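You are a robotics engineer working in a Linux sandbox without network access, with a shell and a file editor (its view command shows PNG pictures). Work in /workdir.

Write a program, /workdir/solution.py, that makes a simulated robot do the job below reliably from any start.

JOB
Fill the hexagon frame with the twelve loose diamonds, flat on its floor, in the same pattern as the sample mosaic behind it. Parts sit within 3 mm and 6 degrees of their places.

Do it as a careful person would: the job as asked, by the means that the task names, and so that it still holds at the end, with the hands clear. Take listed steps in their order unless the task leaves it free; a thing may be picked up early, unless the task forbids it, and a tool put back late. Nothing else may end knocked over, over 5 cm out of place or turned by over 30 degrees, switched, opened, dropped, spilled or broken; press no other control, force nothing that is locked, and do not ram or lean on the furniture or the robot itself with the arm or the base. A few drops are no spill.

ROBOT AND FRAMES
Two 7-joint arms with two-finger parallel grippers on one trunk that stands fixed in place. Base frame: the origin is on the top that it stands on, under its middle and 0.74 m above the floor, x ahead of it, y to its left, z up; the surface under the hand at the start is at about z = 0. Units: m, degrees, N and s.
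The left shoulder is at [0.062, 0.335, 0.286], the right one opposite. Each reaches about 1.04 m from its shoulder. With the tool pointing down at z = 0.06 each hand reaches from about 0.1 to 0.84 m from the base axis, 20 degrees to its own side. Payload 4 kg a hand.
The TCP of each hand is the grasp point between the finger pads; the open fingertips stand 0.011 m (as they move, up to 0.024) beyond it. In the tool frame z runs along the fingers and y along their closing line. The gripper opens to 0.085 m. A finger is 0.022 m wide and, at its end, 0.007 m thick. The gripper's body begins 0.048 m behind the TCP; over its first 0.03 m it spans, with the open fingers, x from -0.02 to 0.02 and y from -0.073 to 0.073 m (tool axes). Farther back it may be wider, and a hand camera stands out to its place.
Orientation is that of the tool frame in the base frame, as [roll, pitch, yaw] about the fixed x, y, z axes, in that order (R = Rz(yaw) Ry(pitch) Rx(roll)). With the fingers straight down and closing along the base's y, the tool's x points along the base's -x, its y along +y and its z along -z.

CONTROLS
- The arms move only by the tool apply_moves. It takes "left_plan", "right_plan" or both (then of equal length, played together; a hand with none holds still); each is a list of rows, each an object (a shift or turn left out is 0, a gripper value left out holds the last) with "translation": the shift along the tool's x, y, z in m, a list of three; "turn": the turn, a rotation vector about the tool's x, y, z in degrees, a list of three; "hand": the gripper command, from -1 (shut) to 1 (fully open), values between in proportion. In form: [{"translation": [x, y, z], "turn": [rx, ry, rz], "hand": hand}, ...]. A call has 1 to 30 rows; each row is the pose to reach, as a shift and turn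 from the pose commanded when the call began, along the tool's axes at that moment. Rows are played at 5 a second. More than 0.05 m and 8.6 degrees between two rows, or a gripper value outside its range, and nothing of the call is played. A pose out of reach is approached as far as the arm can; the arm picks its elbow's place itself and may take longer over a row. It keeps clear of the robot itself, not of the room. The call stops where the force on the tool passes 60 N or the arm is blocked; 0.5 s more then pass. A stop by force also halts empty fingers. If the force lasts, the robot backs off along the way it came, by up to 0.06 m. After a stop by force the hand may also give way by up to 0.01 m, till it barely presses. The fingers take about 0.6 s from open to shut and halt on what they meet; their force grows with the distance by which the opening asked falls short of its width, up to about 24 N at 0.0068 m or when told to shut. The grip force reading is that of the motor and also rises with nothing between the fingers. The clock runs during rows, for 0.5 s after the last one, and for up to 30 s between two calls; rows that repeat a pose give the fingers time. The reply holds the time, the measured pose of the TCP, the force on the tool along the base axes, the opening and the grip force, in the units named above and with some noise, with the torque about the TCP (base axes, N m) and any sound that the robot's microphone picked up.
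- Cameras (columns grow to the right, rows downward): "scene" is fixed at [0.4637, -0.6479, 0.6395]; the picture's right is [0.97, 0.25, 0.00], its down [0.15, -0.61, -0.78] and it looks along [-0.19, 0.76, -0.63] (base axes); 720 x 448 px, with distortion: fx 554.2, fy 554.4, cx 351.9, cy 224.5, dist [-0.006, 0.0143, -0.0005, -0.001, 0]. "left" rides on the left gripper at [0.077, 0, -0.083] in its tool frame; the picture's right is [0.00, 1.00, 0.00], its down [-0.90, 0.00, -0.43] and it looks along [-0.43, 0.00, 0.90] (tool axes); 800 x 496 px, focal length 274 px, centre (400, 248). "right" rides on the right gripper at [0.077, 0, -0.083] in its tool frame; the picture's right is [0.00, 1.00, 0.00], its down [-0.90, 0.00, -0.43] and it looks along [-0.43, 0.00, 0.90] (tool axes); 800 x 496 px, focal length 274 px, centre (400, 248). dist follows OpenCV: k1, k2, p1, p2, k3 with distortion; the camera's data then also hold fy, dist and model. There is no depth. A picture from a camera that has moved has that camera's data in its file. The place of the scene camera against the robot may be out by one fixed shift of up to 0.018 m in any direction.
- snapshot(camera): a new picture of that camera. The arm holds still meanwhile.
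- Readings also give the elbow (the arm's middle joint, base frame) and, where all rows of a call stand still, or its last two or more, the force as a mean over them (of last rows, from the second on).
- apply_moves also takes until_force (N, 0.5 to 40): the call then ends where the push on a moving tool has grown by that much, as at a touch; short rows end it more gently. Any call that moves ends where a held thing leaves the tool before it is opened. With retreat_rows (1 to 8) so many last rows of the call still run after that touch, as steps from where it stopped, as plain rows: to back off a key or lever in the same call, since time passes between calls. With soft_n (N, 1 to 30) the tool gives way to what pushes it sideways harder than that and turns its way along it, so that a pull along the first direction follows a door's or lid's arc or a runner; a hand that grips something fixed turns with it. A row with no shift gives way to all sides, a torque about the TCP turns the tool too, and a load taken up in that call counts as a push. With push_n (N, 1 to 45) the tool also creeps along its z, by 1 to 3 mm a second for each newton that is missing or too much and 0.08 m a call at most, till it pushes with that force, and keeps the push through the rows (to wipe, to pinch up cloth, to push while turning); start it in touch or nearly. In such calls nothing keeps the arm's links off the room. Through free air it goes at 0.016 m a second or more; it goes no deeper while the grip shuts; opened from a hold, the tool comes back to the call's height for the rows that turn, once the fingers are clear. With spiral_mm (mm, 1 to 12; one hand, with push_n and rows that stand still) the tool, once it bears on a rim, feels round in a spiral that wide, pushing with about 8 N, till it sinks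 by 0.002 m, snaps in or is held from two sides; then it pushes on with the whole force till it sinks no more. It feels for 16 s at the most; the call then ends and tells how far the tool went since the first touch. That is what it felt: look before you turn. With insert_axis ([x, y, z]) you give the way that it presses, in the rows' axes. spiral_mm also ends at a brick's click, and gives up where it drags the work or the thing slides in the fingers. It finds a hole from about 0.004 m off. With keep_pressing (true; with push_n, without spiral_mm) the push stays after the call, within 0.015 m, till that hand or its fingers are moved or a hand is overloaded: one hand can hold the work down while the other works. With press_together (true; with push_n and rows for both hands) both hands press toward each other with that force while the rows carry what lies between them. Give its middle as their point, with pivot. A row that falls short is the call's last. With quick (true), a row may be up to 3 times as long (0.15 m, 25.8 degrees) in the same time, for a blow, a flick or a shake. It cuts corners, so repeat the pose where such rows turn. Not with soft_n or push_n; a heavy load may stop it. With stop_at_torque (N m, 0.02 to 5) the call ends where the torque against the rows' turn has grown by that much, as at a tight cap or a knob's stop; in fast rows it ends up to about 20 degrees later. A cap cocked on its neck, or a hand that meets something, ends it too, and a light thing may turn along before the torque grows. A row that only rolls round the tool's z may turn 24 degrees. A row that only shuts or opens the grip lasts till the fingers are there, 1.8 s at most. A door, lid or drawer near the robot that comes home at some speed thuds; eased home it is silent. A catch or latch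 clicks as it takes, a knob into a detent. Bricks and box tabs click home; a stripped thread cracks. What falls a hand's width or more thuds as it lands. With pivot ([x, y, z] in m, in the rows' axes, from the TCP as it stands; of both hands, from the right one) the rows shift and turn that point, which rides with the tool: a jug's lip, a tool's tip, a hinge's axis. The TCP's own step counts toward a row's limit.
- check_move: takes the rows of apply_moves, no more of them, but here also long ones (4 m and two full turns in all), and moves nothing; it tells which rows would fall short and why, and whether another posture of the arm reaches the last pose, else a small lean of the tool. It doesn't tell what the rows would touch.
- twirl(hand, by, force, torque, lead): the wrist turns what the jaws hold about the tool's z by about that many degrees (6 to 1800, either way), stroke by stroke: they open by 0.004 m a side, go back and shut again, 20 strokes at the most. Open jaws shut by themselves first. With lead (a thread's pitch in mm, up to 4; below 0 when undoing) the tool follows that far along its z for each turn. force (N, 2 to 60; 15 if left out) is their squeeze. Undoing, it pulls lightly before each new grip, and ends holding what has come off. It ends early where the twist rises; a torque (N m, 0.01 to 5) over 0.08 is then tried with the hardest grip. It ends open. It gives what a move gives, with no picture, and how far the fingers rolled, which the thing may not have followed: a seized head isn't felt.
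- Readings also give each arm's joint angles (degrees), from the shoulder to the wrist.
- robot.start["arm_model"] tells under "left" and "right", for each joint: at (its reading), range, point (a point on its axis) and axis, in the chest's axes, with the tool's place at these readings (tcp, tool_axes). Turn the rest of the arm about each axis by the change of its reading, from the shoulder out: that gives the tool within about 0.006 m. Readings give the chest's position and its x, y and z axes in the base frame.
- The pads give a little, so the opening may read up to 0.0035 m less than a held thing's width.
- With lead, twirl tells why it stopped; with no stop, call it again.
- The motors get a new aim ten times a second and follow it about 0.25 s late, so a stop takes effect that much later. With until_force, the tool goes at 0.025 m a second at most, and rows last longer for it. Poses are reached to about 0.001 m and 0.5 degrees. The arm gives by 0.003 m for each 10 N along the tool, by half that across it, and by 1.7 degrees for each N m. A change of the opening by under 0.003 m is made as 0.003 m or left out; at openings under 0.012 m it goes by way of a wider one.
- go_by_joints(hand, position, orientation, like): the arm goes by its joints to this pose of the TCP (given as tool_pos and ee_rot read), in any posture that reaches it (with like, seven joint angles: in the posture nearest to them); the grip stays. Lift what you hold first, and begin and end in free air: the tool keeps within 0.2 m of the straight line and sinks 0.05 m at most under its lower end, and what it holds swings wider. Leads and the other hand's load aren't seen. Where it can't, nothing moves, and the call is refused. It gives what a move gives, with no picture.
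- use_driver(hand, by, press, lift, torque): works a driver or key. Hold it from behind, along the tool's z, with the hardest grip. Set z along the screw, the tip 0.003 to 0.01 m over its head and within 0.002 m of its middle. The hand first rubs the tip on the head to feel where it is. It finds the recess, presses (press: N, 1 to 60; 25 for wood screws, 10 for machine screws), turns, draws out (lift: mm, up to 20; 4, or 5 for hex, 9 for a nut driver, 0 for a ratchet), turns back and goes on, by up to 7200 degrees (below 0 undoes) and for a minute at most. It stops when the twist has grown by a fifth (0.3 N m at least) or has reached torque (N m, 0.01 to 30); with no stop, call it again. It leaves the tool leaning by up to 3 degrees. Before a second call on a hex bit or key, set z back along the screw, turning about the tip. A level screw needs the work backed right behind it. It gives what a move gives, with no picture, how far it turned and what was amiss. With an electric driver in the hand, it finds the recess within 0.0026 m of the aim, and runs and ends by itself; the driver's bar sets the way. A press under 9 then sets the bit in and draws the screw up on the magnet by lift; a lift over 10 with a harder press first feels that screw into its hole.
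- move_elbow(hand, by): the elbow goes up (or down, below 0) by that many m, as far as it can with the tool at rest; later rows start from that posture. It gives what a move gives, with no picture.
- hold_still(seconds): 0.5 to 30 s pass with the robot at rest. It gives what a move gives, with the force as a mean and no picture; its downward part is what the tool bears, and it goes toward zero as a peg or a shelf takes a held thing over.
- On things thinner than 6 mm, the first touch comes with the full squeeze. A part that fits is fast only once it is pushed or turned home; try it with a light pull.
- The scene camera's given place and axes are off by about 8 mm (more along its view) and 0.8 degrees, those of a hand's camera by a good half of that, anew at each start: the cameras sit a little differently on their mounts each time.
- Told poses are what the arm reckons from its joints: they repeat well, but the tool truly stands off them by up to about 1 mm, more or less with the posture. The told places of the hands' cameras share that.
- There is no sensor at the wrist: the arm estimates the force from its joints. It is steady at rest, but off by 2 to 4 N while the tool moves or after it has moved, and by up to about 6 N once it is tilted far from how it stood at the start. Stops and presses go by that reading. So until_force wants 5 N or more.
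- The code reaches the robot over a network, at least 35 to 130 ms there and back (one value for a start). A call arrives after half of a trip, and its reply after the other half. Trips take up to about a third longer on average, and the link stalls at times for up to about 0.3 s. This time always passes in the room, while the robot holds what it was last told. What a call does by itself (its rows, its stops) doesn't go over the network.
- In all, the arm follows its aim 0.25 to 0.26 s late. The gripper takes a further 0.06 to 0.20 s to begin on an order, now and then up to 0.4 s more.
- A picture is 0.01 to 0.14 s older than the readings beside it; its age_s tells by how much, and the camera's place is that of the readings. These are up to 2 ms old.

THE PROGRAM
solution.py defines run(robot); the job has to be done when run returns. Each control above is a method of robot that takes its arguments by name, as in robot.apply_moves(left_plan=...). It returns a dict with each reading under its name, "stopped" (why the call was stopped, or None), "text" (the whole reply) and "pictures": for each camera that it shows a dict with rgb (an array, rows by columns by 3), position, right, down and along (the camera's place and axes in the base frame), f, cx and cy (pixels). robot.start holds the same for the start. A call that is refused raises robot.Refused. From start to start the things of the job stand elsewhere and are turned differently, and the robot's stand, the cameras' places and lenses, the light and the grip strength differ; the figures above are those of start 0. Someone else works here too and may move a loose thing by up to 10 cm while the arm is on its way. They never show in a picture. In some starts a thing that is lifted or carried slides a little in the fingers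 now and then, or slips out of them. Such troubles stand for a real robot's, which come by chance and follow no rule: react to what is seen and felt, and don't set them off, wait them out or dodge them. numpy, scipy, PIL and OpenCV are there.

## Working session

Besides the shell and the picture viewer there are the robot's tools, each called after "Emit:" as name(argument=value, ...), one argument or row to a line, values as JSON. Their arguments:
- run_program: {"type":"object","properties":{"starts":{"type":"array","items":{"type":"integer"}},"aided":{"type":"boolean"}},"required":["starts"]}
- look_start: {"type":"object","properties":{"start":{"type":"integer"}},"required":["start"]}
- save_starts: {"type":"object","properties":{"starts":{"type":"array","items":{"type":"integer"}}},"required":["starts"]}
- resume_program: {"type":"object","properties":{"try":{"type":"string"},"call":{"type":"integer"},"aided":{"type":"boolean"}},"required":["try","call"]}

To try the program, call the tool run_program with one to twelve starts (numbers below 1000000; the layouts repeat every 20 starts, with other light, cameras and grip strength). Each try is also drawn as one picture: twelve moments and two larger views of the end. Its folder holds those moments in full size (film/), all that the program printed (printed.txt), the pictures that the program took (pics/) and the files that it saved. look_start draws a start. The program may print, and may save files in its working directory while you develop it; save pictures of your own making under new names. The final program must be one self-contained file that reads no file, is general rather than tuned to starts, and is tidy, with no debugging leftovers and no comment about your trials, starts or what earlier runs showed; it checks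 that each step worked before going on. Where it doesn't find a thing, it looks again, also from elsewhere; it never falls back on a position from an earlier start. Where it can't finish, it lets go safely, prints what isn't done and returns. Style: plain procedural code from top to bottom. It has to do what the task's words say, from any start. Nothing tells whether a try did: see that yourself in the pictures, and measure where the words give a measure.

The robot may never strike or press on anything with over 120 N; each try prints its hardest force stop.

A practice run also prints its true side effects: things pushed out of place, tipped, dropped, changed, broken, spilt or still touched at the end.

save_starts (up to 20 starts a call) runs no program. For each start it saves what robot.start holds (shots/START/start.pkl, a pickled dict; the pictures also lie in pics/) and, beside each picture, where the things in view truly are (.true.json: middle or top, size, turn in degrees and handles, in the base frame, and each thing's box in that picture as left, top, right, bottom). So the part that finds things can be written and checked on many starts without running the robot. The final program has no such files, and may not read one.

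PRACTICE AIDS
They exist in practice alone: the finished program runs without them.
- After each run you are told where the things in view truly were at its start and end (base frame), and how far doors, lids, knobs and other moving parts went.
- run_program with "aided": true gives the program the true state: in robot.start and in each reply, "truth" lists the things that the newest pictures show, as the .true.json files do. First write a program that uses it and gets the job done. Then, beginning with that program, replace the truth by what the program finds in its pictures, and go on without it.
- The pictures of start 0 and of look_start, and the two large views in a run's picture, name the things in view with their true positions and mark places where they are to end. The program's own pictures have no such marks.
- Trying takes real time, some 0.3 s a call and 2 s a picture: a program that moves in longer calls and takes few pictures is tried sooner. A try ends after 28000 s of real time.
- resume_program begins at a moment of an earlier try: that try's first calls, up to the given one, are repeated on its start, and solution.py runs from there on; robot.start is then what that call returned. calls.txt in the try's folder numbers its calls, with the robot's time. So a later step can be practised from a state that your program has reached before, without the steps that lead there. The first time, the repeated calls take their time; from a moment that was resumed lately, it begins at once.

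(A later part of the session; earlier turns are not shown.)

View /workdir/dev/m_right0.jpg

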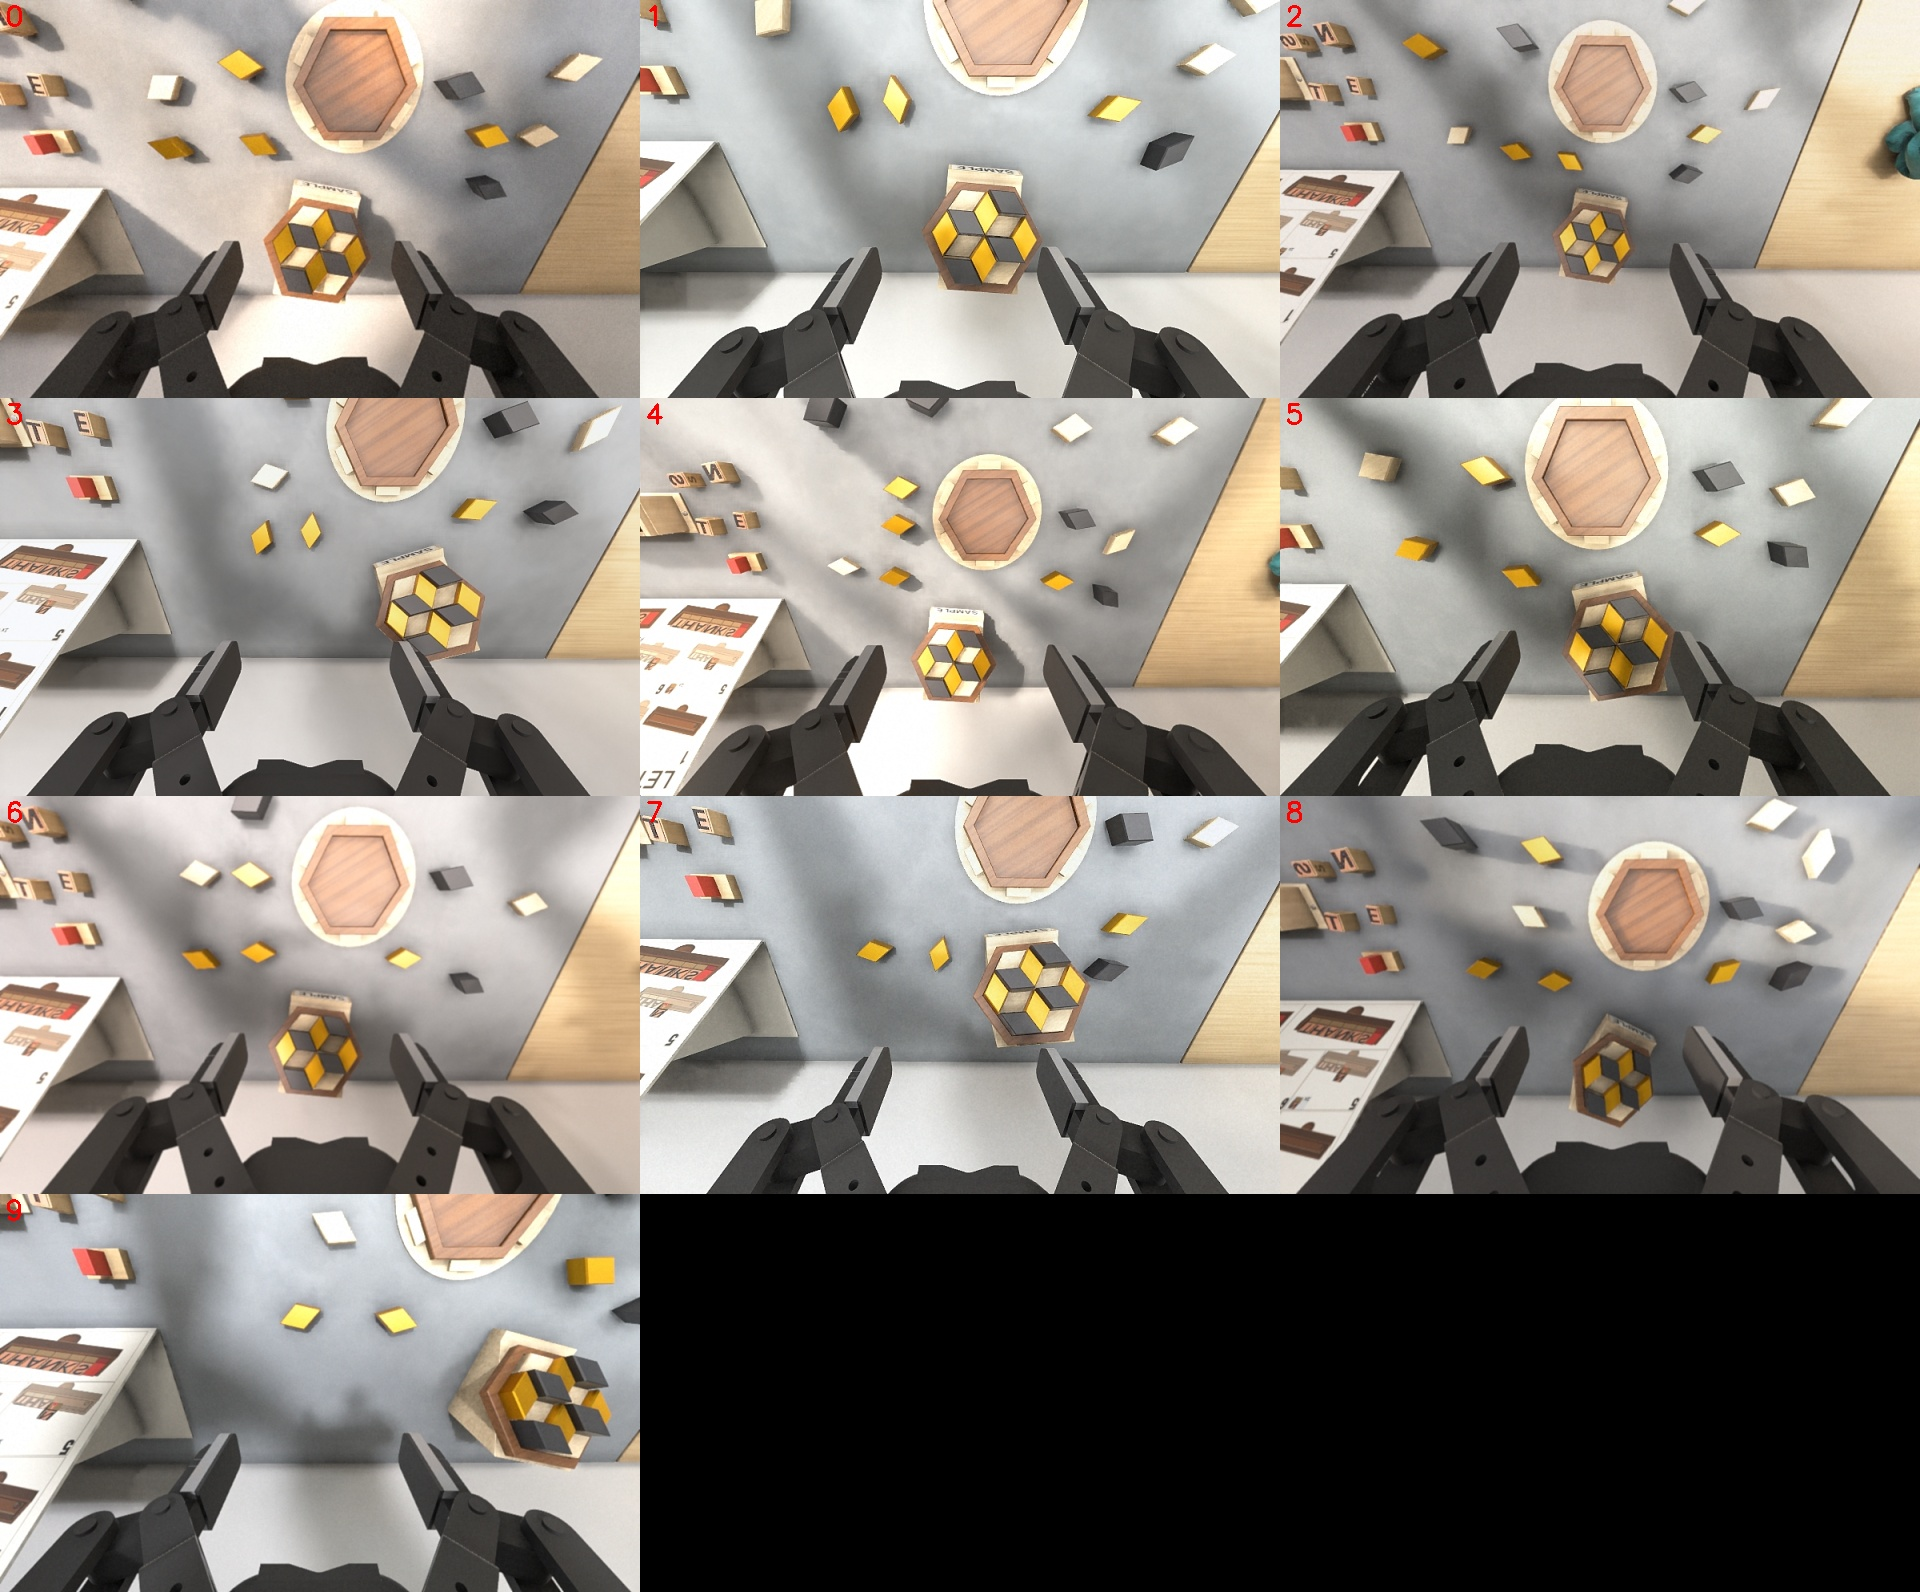

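View /workdir/dev/m_right1.jpg

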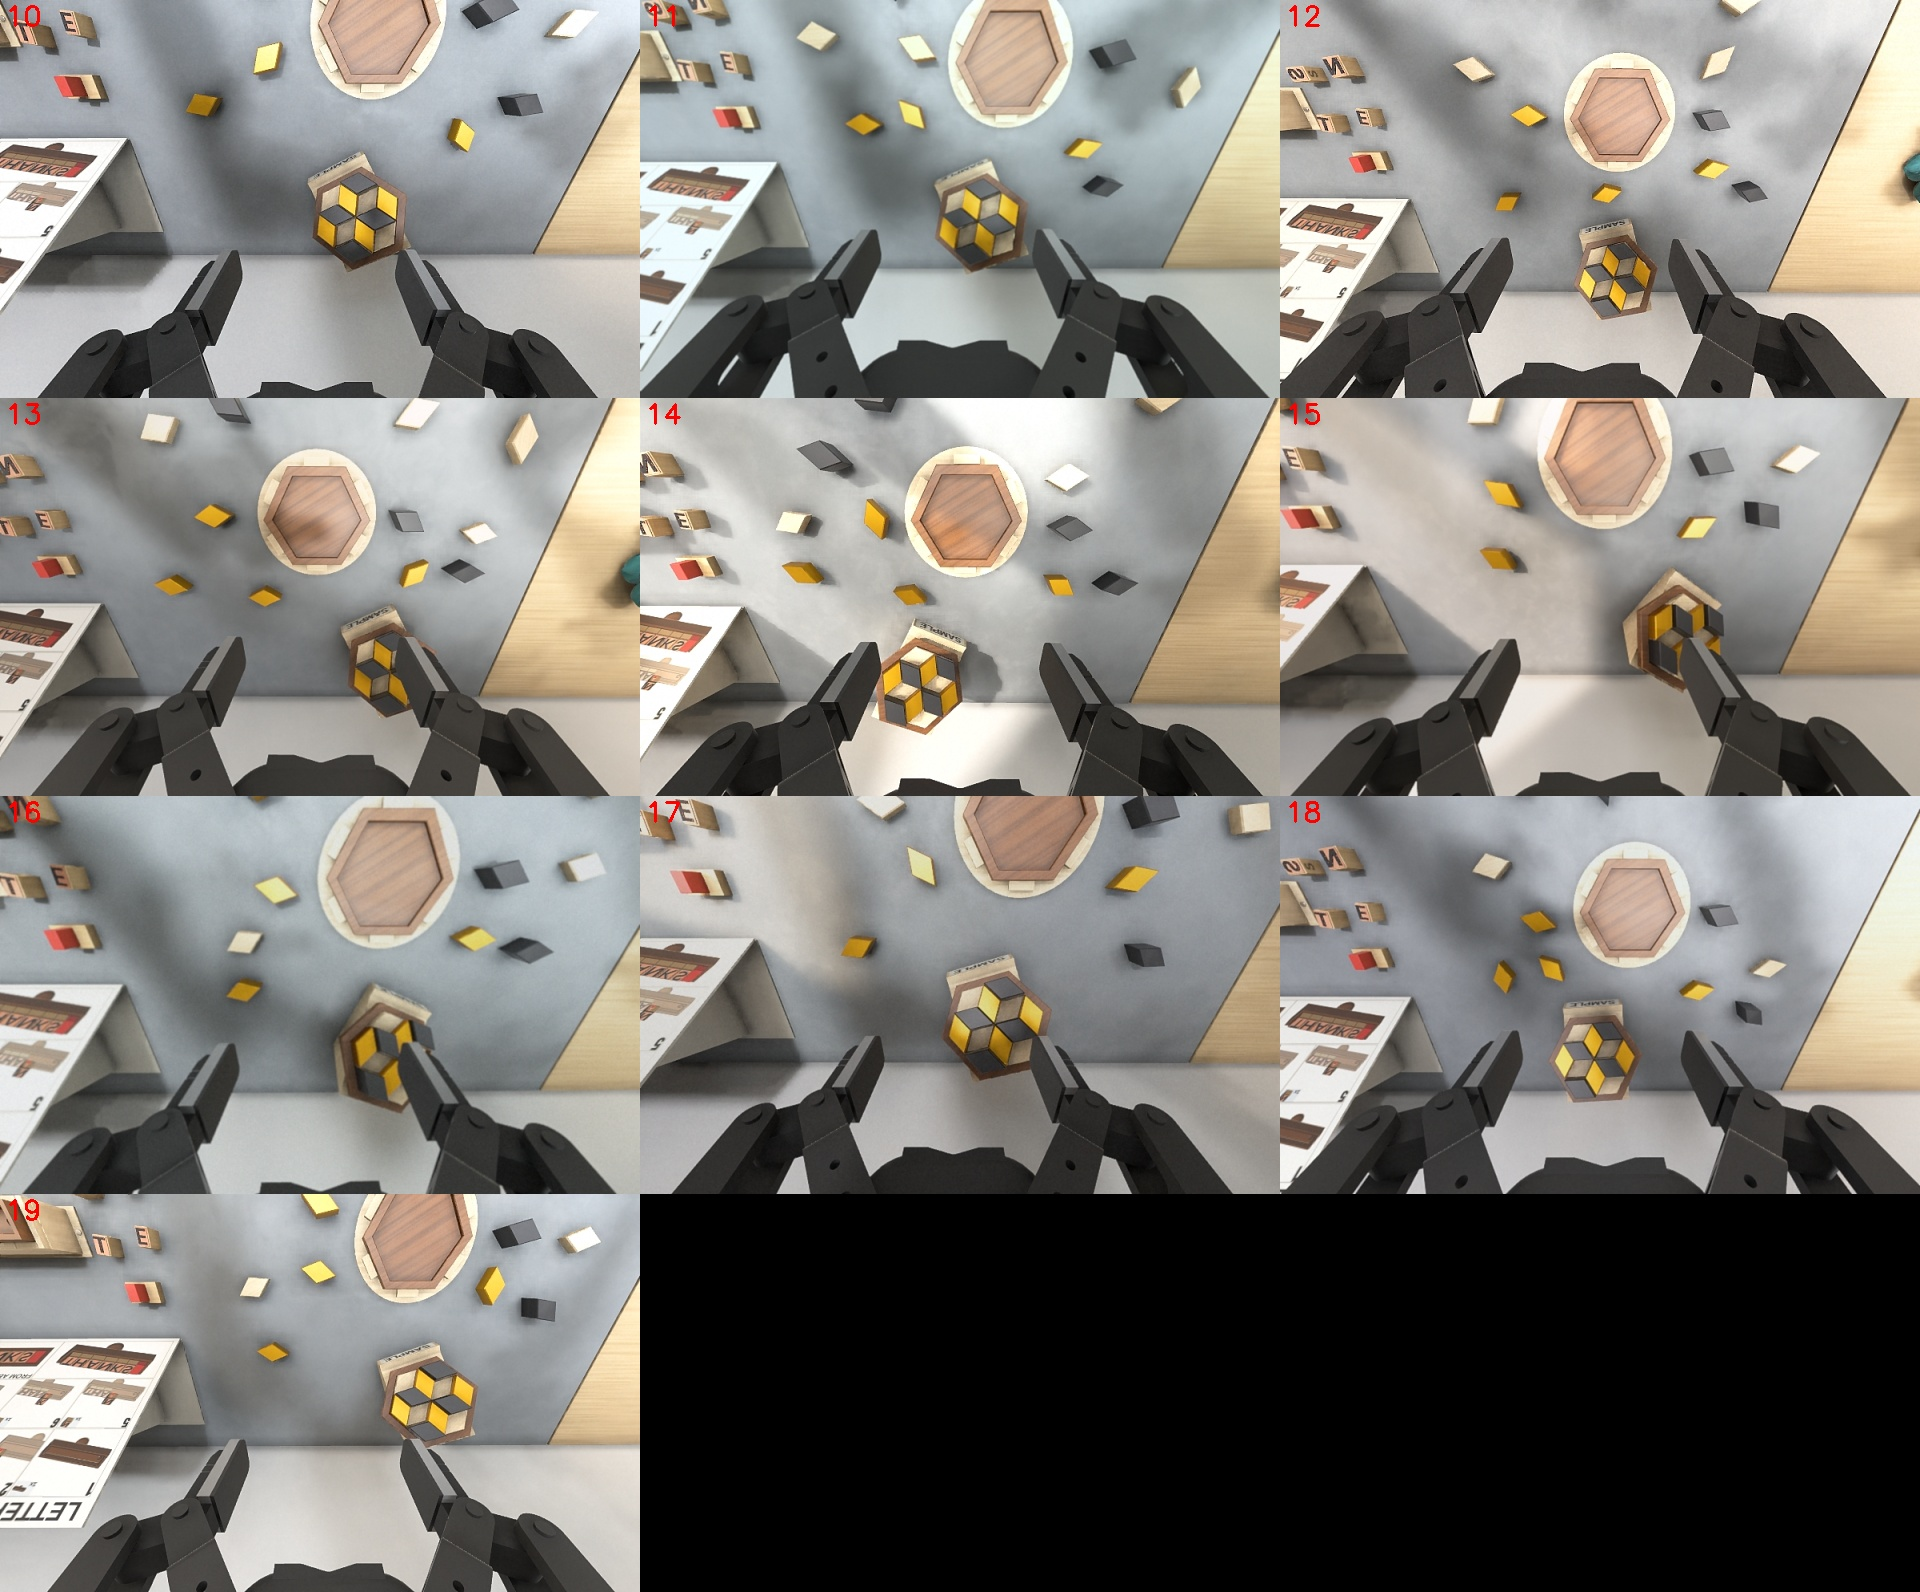

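View /workdir/dev/m_scene0.jpg

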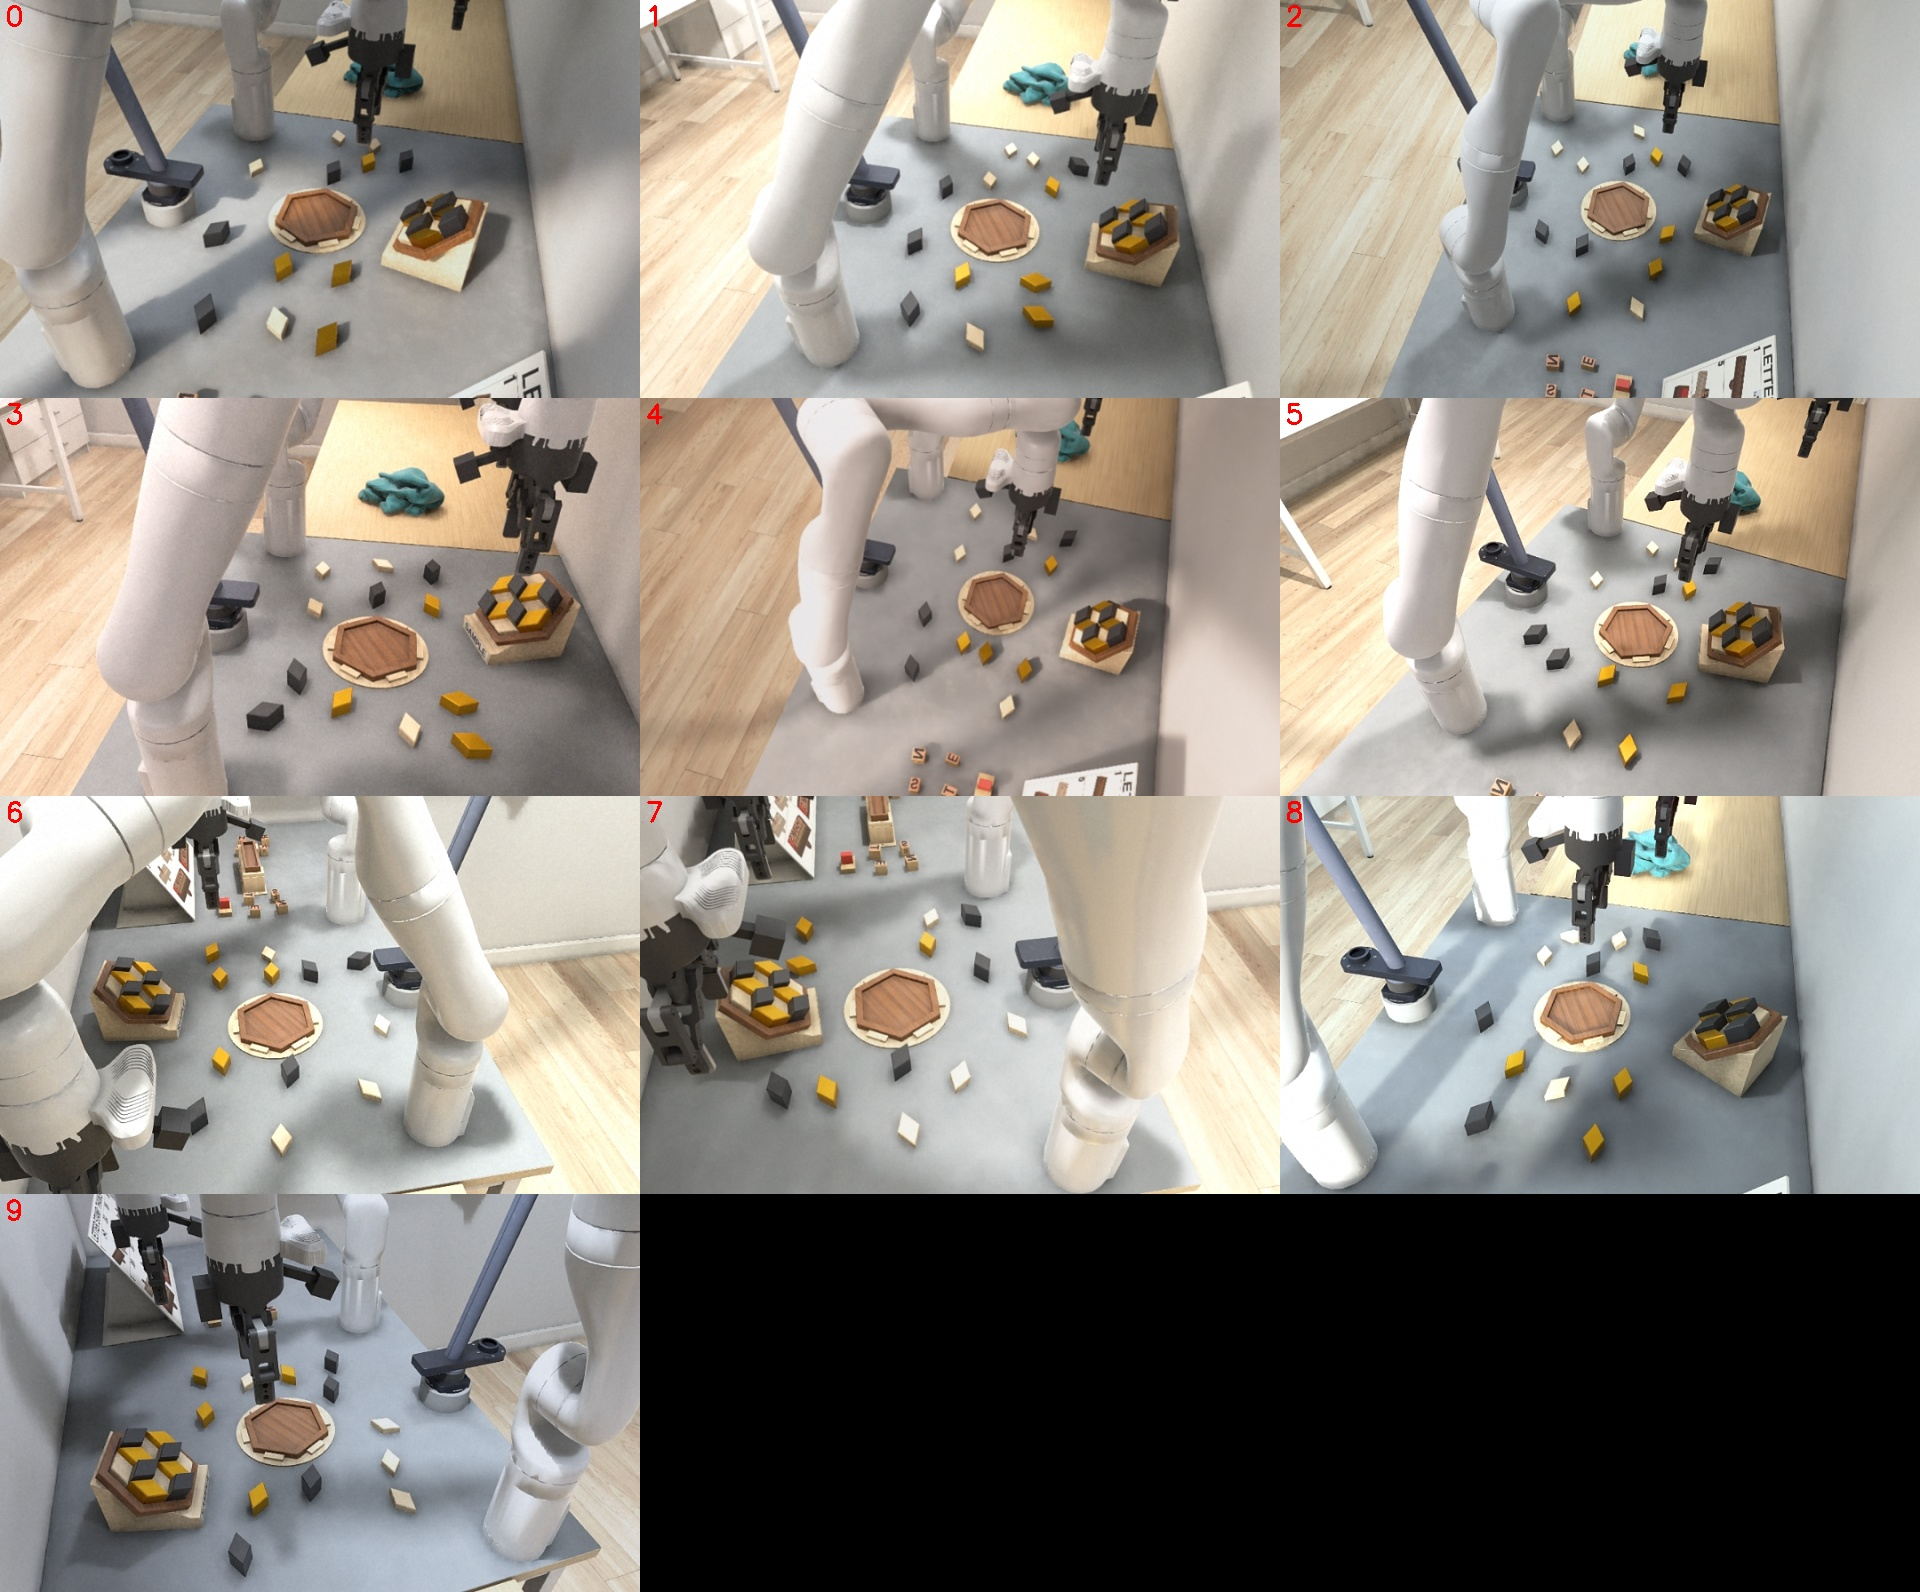

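```bash
cd /workdir; cat > dev/mont2.py <<'E'
import pickle,numpy as np,cv2,json
ims=[]
for s in range(20):
    S=pickle.load(open(f'shots/{s}/start.pkl','rb'))
    t=[t for t in json.load(open(f'shots/{s}/pics/000_right.true.json'))['things'] if 'sample' in t['name']]
    if not t: ims.append(np.zeros((320,320,3),np.uint8)); continue
    b=t[0]['box']; cx,cy=(b[0]+b[2])/2,(b[1]+b[3])/2; r=max(b[2]-b[0],b[3]-b[1])/2+5
    k=160/r
    M=np.array([[-k,0,160+k*cx],[0,-k,160+k*cy]])
    im=cv2.warpAffine(S['pictures']['right']['rgb'][:,:,::-1],M,(320,320),flags=cv2.INTER_CUBIC)
    cv2.putText(im,str(s),(5,25),0,0.9,(0,0,255),2)
    ims.append(im)
cv2.imwrite(f'dev/m.jpg',np.vstack([np.hstack(ims[i:i+5]) for i in range(0,20,5)]))
E
python3 dev/mont2.py
```

```text
(no output)
```

View /workdir/dev/m.jpg

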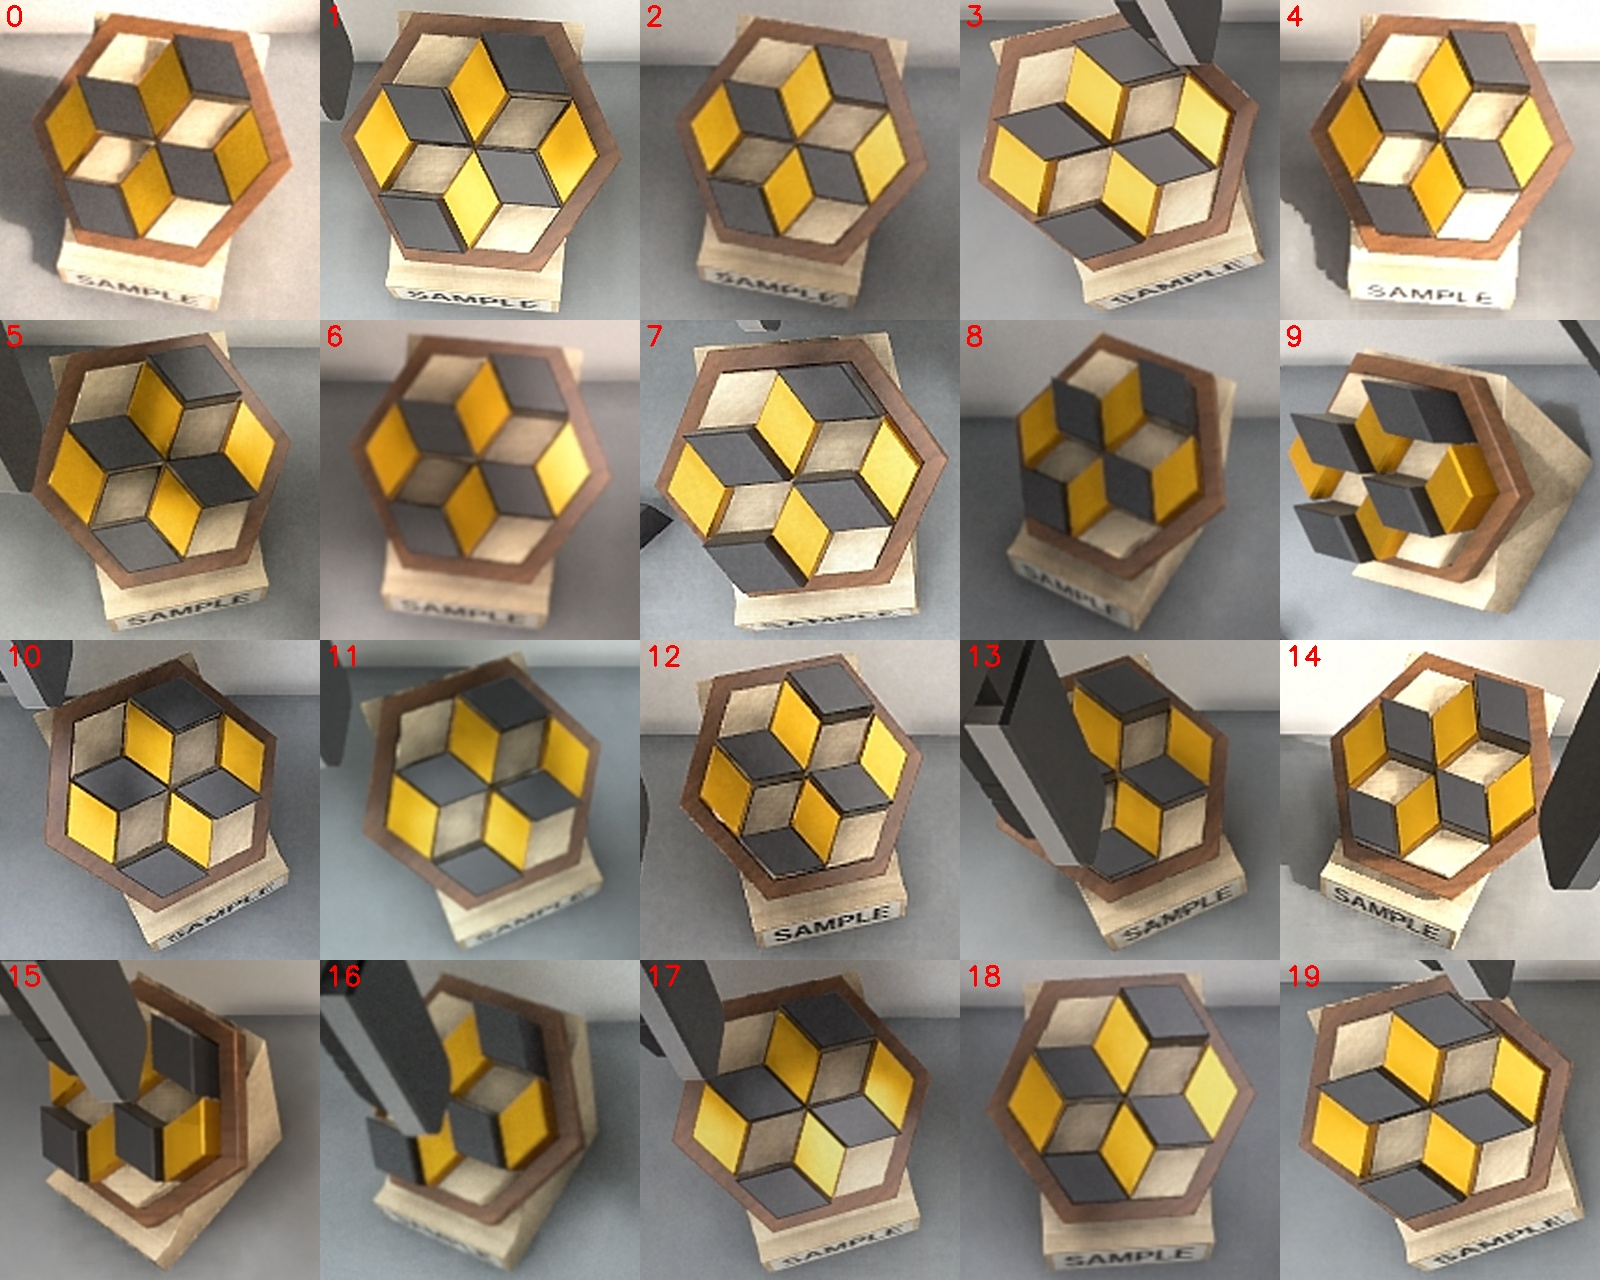

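```bash
cd /workdir; cat > solution.py <<'E'
import numpy as np, pickle, time
from scipy.spatial.transform import Rotation as Rot

def run(robot):
    st={'r':robot.start}
    log=[]
    def pose(h):
        r=st['r']; return np.array(r[h+'_tool_pos']),Rot.from_euler('xyz',r[h+'_ee_rot'],degrees=True)
    def down(psi,tilt=0): return Rot.from_euler('z',psi,degrees=True)*Rot.from_euler('y',180+tilt,degrees=True)
    def go(h,p,R,hand=None,hold=1,step=0.04,**kw):
        p0,R0=pose(h); d=R0.inv().apply(np.array(p)-p0); w=(R0.inv()*R).as_rotvec(degrees=True)
        n=max(1,int(np.ceil(max(np.linalg.norm(d)/step,np.linalg.norm(w)/8))))
        rows=[{'translation':list(d*k/n),'turn':list(w*k/n)} for k in range(1,n+1)]
        rows+= [dict(rows[-1]) for _ in range(hold)]
        if hand is not None:
            for r in rows: r['hand']=hand
        t=time.time()
        st['r']=r=robot.apply_moves(**{h+'_plan':rows},**kw)
        p1,R1=pose(h)
        print('go',h,np.round(p,4),'err',np.round((p1-p)*1000,1),np.round((R1*R.inv()).as_rotvec(degrees=True),2),'t',r['time_s'],r['stopped'],list(r['pictures']),r[h+'_joint angles'],r[h+'_wrist_force'],r[h+'_finger_gap'],round(time.time()-t,2))
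        return r
    def snap(h,tag):
        t=time.time()
        r=robot.snapshot(camera=h); st['r']=r
        log.append((tag,r)); print('snap',tag,r['time_s'],r[h+'_tool_pos'],r[h+'_ee_rot'],round(time.time()-t,2))
    T=robot.start['truth']
    print(T)
    F=np.array([t for t in T if 'frame' in t['name']][0]['centre'])
    r=go('right',[F[0],F[1],0.2],down(0)); print(r['text']); print(r.keys())
    snap('right','f')
    print(st['r']['text'])
    for z,psi,tilt in [(0.12,0,0),(0.07,0,0),(0.07,-45,0),(0.07,-90,0),(0.07,-135,0),(0.07,-180,0),(0.15,-180,0),(0.15,-90,0),(0.15,-90,20),(0.15,-90,-20),(0.15,0,0)]:
        go('right',[F[0],F[1],z],down(psi,tilt)); snap('right','f')
    c=robot.check_move(right_plan=[{'translation':[0.2,0.1,0.1],'turn':[0,0,-90]},{'translation':[0.3,0.0,0.1],'turn':[0,0,-90]}]); print(c)
    # table touch
    go('right',[0.2,-0.05,0.1],down(0))
    for g in [-0.3,-1]:
        go('right',[0.19,-0.04,0.035],down(0),hand=g,hold=3)
        snap('right','g')
        r=go('right',[0.19,-0.04,0.01],down(0),step=0.002,until_force=6); print(r['text'])
        r=robot.hold_still(seconds=0.5); st['r']=r; print(r['text'])
    go('right',[0.19,-0.04,0.1],down(0),hand=0.4)
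    D=[t for t in T if 'gold' in t['name']][0]
    p=np.array(D['centre']); psi=(D['yaw']+30+90)%180-90
    if psi>0: psi-=60
    go('right',[p[0],p[1],0.1],down(psi)); snap('right','d')
    go('right',[p[0],p[1],0.041],down(psi)); snap('right','d')
    r=go('right',[p[0],p[1],0.041],down(psi),hand=-1,hold=4); print(r['text']);snap('right','d')
    go('right',[p[0],p[1],0.1],down(psi)); snap('right','h')
    go('right',[F[0],F[1],0.07],down(-30)); snap('right','h')
    go('right',[F[0]+0.03,F[1],0.06],down(-30)); snap('right','h')
    for k in range(6):
        go('right',[F[0]+0.03+0.0003*k,F[1],0.06],down(-30))
    r=go('right',[F[0]+0.03,F[1],0.04],down(-30),step=0.002,until_force=6); print(r['text']); snap('right','h')
    r=go('right',*pose('right'),hand=-0.1,hold=3); snap('right','h')
    go('right',[F[0]+0.03,F[1],0.1],down(-30)); snap('right','h')
    pickle.dump(log,open('log.pkl','wb'))
E
```

```text
(no output)
```

Emit:
run_program(
  starts=[0],
  aided=true,
)

```text
start 0: the program crashed; ended at 1 s after 2 calls; force stops 0; side effects: none; picture: runs/002_start0/film.png
truly, at the start (base frame, m): beige diamond middle [0.117, 0.172, 0.008], turned -91.0 degrees; beige diamond middle [0.288, -0.21, 0.008], turned -61.0 degrees; beige diamond middle [0.352, 0.324, 0.008], turned -89.0 degrees; beige diamond middle [0.265, 0.336, 0.008], turned -70.0 degrees; gold diamond middle [0.263, -0.099, 0.013], turned 85.0 degrees; gold diamond middle [0.363, -0.089, 0.013], turned -114.0 degrees; gold diamond middle [0.351, 0.247, 0.013], turned -103.0 degrees; gold diamond middle [0.368, -0.222, 0.013], turned -110.0 degrees; black diamond middle [0.431, 0.268, 0.017], turned -109.0 degrees; black diamond middle [0.178, -0.228, 0.017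], turned -86.0 degrees; black diamond middle [0.123, -0.056, 0.017], turned -120.0 degrees; black diamond middle [0.286, 0.185, 0.017], turned -103.0 degrees; sample mosaic middle [0.503, -0.001, 0.068], turned -102.0 degrees; hexagon frame middle [0.285, 0.048, 0.011], turned -90.0 degrees; teal t-shirt middle [0.328, 0.662, 0.032], its own corners (two of the hem, then the upper outer ends) [[0.302, 0.634, 0.002], [0.313, 0.693, 0.001], [0.298, 0.752, 0.001], [0.372, 0.617, 0.001]], the middle of its top edge [0.343, 0.685, 0.061], 19% lying open; letter e block middle [0.285, -0.362, 0.015], turned -96.0 degrees
truly, at the end (base frame, m): beige diamond middle [0.117, 0.172, 0.008], turned -91.0 degrees; beige diamond middle [0.288, -0.21, 0.008], turned -61.0 degrees; beige diamond middle [0.352, 0.324, 0.008], turned -89.0 degrees; beige diamond middle [0.265, 0.336, 0.008], turned -70.0 degrees; gold diamond middle [0.263, -0.099, 0.013], turned 85.0 degrees; gold diamond middle [0.363, -0.089, 0.013], turned -114.0 degrees; gold diamond middle [0.351, 0.247, 0.013], turned -103.0 degrees; gold diamond middle [0.368, -0.222, 0.013], turned -110.0 degrees; black diamond middle [0.431, 0.268, 0.017], turned -109.0 degrees; black diamond middle [0.178, -0.228, 0.017], turned -86.0 degrees; black diamond middle [0.123, -0.056, 0.017], turned -120.0 degrees; black diamond middle [0.286, 0.185, 0.017], turned -103.0 degrees; hexagon frame middle [0.285, 0.048, 0.011], turned -90.0 degrees; sample mosaic middle [0.503, -0.001, 0.068], turned -102.0 degrees; teal t-shirt middle [0.328, 0.662, 0.032], its own corners (two of the hem, then the upper outer ends) [[0.302, 0.634, 0.002], [0.313, 0.693, 0.001], [0.298, 0.752, 0.001], [0.372, 0.617, 0.001]], the middle of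 its top edge [0.343, 0.685, 0.061], 19% lying open; letter e block middle [0.285, -0.362, 0.015], turned -96.0 degrees
11], 'size': [0.166, 0.144, 0.013], 'yaw': -90.0, 'tilt': 0, 'foot_top_z': [0.004, 0.017]}, {'name': 'teal t-shirt', 'centre': [0.328, 0.662, 0.032], 'corners': [[0.206, 0.682, 0.001], [0.295, 0.573, 0.018], [0.436, 0.646, 0.029], [0.314, 0.771, 0.013]], 'top_z': 0.098, 'own_corners': [[0.302, 0.634, 0.002], [0.313, 0.693, 0.001], [0.298, 0.752, 0.001], [0.372, 0.617, 0.001]], 'lies_open': 0.19, 'neck': [0.343, 0.685, 0.061]}, {'name': 'letter e block', 'centre': [0.285, -0.362, 0.015], 'size': [0.018, 0.026, 0.029], 'yaw': -96.0, 'tilt': 0, 'foot_top_z': [0.0, 0.029]}]
go right [0.285 0.048 0.2  ] err [-0.2 -0.1 -0.4] [-0.1 -0.   0.1] t 1.4 None [] [54.5, 24.1, -6.5, 96.9, 3.2, 59.2, 118.0] [-2.1, 0.6, 0.5] 0.0851 0.81
time_s: 1.4
left_tool_pos: [0.4908, 0.4706, 0.2703]
left_ee_rot: [-180.0, 0.0, -180.0]
left_wrist_force: [-0.1, 0.1, -0.1]
left_torque: [-0.02, -0.01, 0.01]
left_finger_gap: 0.0851
left_gripper_force: 0.1
left_joint angles: [18.1, 28.3, 56.8, 87.9, -24.0, 76.9, -138.9]
left_elbow: [0.2561, 0.275, 0.6541]
right_tool_pos: [0.2848, 0.0479, 0.1996]
right_ee_rot: [-179.9, 0.0, -179.9]
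right_wrist_force: [-2.1, 0.6, 0.5]
right_torque: [-0.11, -0.13, 0.04]
right_finger_gap: 0.0851
right_gripper_force: 0.0
right_joint angles: [54.5, 24.1, -6.5, 96.9, 3.2, 59.2, 118.0]
right_elbow: [0.164, -0.194, 0.6701]
right joints allow a turn about the tool's z of: [360.0, -120.0]
chest position: [0.0001, -0.0001, 0.2857]
chest axes: [[1.0, 0.0, 0.0], [0.0, 1.0, 0.0], [0.0, 0.0, 1.0]]
dict_keys(['stopped', 'text', 'time_s', 'left_tool_pos', 'left_ee_rot', 'left_wrist_force', 'left_torque', 'left_finger_gap', 'left_gripper_force', 'left_joint angles', 'left_elbow', 'right_tool_pos', 'right_ee_rot', 'right_wrist_force', 'right_torque', 'right_finger_gap', 'right_gripper_force', 'right_joint angles', 'right_elbow', "right joints allow a turn about the tool's z of", 'chest position', 'chest axes', 'truth', 'pictures'])
Traceback (most recent call last):
  File "solution.py", line 30, in run
    snap('right','f')
    ~~~~^^^^^^^^^^^^^
  File "solution.py", line 25, in snap
    log.append((tag,r)); print('snap',tag,r['time_s'],r[h+'_tool_pos'],r[h+'_ee_rot'],round(time.time()-t,2))
                                          ~^^^^^^^^^^
KeyError: 'time_s'
```

```bash
cd /workdir; python3 - <<'E'
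s=open('solution.py').read()
s=s.replace("""r=robot.snapshot(camera=h); st['r']=r
        log.append((tag,r)); print('snap',tag,r['time_s'],r[h+'_tool_pos'],r[h+'_ee_rot'],round(time.time()-t,2))""","""r=robot.snapshot(camera=h)
        log.append((tag,r,st['r'])); print('snap',tag,r['text'],r.keys() if len(log)==1 else '',{k:v for k,v in r['pictures'][h].items() if k!='rgb'},round(time.time()-t,2))""").replace("    print(T)\n","")
open('solution.py','w').write(s)
E
```

```text
(no output)
```

Emit:
run_program(
  starts=[0],
  aided=true,
)

```text
start 0: the program ran to its end; ended at 56 s after 59 calls; force stops 0; side effects: none; picture: runs/003_start0/film.png
truly, at the start (base frame, m): beige diamond middle [0.117, 0.172, 0.008], turned -91.0 degrees; beige diamond middle [0.288, -0.21, 0.008], turned -61.0 degrees; beige diamond middle [0.352, 0.324, 0.008], turned -89.0 degrees; beige diamond middle [0.265, 0.336, 0.008], turned -70.0 degrees; gold diamond middle [0.263, -0.099, 0.013], turned 85.0 degrees; gold diamond middle [0.363, -0.089, 0.013], turned -114.0 degrees; gold diamond middle [0.351, 0.247, 0.013], turned -103.0 degrees; gold diamond middle [0.368, -0.222, 0.013], turned -110.0 degrees; black diamond middle [0.431, 0.268, 0.017], turned -109.0 degrees; black diamond middle [0.178, -0.228, 0.017], turned -86.0 degrees; black diamond middle [0.123, -0.056, 0.017], turned -120.0 degrees; black diamond middle [0.286, 0.185, 0.017], turned -103.0 degrees; sample mosaic middle [0.503, -0.001, 0.068], turned -102.0 degrees; hexagon frame middle [0.285, 0.048, 0.011], turned -90.0 degrees; teal t-shirt middle [0.328, 0.662, 0.032], its own corners (two of the hem, then the upper outer ends) [[0.302, 0.634, 0.002], [0.313, 0.693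, 0.001], [0.298, 0.752, 0.001], [0.372, 0.617, 0.001]], the middle of its top edge [0.343, 0.685, 0.061], 19% lying open; letter e block middle [0.285, -0.362, 0.015], turned -96.0 degrees
truly, at the end (base frame, m): beige diamond middle [0.117, 0.172, 0.008], turned -91.0 degrees; beige diamond middle [0.288, -0.21, 0.008], turned -61.0 degrees; beige diamond middle [0.352, 0.324, 0.008], turned -89.0 degrees; gold diamond middle [0.315, 0.048, 0.023], turned 120.0 degrees; gold diamond middle [0.363, -0.089, 0.013], turned -114.0 degrees; gold diamond middle [0.351, 0.247, 0.013], turned -103.0 degrees; gold diamond middle [0.368, -0.222, 0.013], turned -110.0 degrees; black diamond middle [0.431, 0.268, 0.017], turned -109.0 degrees; black diamond middle [0.178, -0.228, 0.017], turned -86.0 degrees; black diamond middle [0.123, -0.056, 0.017], turned -120.0 degrees; black diamond middle [0.286, 0.185, 0.017], turned -103.0 degrees; hexagon frame middle [0.285, 0.048, 0.011], turned -90.0 degrees; sample mosaic middle [0.503, -0.001, 0.068], turned -102.0 degrees; teal t-shirt middle [0.328, 0.662, 0.032], its own corners (two of the hem, then the upper outer ends) [[0.302, 0.634, 0.002], [0.313, 0.693, 0.001], [0.298, 0.752, 0.001], [0.372, 0.617, 0.001]], the middle of its top edge [0.343, 0.685, 0.061], 19% lying open; letter e block middle [0.285, -0.362, 0.015], turned -96.0 degrees; letter n block middle [0.215, -0.372, 0.015], turned -82.0 degrees
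0.5] [-0.9, 1.4, 0.2] 0.0289 0.73
go right [0.3165 0.048  0.06  ] err [-0.5  0.   0.7] [ 0.14  0.04 -0.  ] t 50.9 None [] [60.4, 38.2, 7.1, 103.5, -7.3, 38.6, 100.9] [0.2, 0.8, 1.4] 0.0289 0.78
go right [0.315 0.048 0.04 ] err [ 0.2  0.2 10.7] [ 0.14  0.04 -0.  ] t 53.0 stopped in row 8 (right hand): the force on the tool changed by as much as was asked; the commanded pose now lies on the row's line, as far along as the tool got [] [60.2, 39.3, 6.7, 103.9, -7.3, 37.1, 100.8] [-0.6, 1.3, 0.7] 0.0289 1.96
time_s: 53.0
left_tool_pos: [0.4909, 0.4706, 0.2704]
left_ee_rot: [-180.0, 0.0, -180.0]
left_wrist_force: [0.0, 0.0, -0.1]
left_torque: [0.01, 0.0, 0.0]
left_finger_gap: 0.0851
left_gripper_force: 0.0
left_joint angles: [18.1, 28.3, 56.8, 87.9, -24.0, 76.9, -138.9]
left_elbow: [0.256, 0.2751, 0.654]
right_tool_pos: [0.3152, 0.0482, 0.0507]
right_ee_rot: [179.9, -0.1, 150.0]
right_wrist_force: [-0.6, 1.3, 0.7]
right_torque: [-0.17, 0.06, -0.37]
right_finger_gap: 0.0289
right_gripper_force: 24.0
right_joint angles: [60.2, 39.3, 6.7, 103.9, -7.3, 37.1, 100.8]
right_elbow: [0.1969, -0.101, 0.611]
right joints allow a turn about the tool's z of: [330.0, -140.0]
chest position: [0.0001, -0.0001, 0.2857]
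chest axes: [[1.0, 0.0, 0.0], [0.0, 1.0, 0.0], [0.0, 0.0, 1.0]]
stopped in row 8 (right hand): the force on the tool changed by as much as was asked; the commanded pose now lies on the row's line, as far along as the tool got
snap h taken  {'position': array([0.2493, 0.0865, 0.1345]), 'right': array([0.499 , 0.8666, 0.0014]), 'down': array([ 0.7832, -0.4517,  0.4273]), 'along': array([ 0.3709, -0.2121, -0.9041]), 'f': 273.7, 'cx': 400.0, 'cy': 248.0, 'age_s': 0.024} 0.55
go right [0.3152 0.0482 0.0507] err [0. 0. 0.] [0. 0. 0.] t 54.7 None [] [60.2, 39.3, 6.7, 103.9, -7.3, 37.1, 100.8] [-0.3, 1.5, 0.0] 0.0381 1.0
snap h taken  {'position': array([0.2493, 0.0865, 0.1345]), 'right': array([0.499 , 0.8666, 0.0015]), 'down': array([ 0.7832, -0.4517,  0.4273]), 'along': array([ 0.371 , -0.212 , -0.9041]), 'f': 273.7, 'cx': 400.0, 'cy': 248.0, 'age_s': 0.029} 0.5
go right [0.315 0.048 0.1  ] err [0.9 0.2 0.5] [-0.1  -0.17  0.  ] t 55.9 None [] [60.7, 34.1, 7.2, 101.6, -5.4, 44.6, 99.0] [-0.2, 2.4, -0.4] 0.0381 0.68
snap h taken  {'position': array([0.2494, 0.0865, 0.1837]), 'right': array([ 4.995e-01,  8.663e-01, -4.000e-04]), 'down': array([ 0.781, -0.45 ,  0.433]), 'along': array([ 0.3749, -0.2166, -0.9014]), 'f': 273.7, 'cx': 400.0, 'cy': 248.0, 'age_s': 0.044} 0.64
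```

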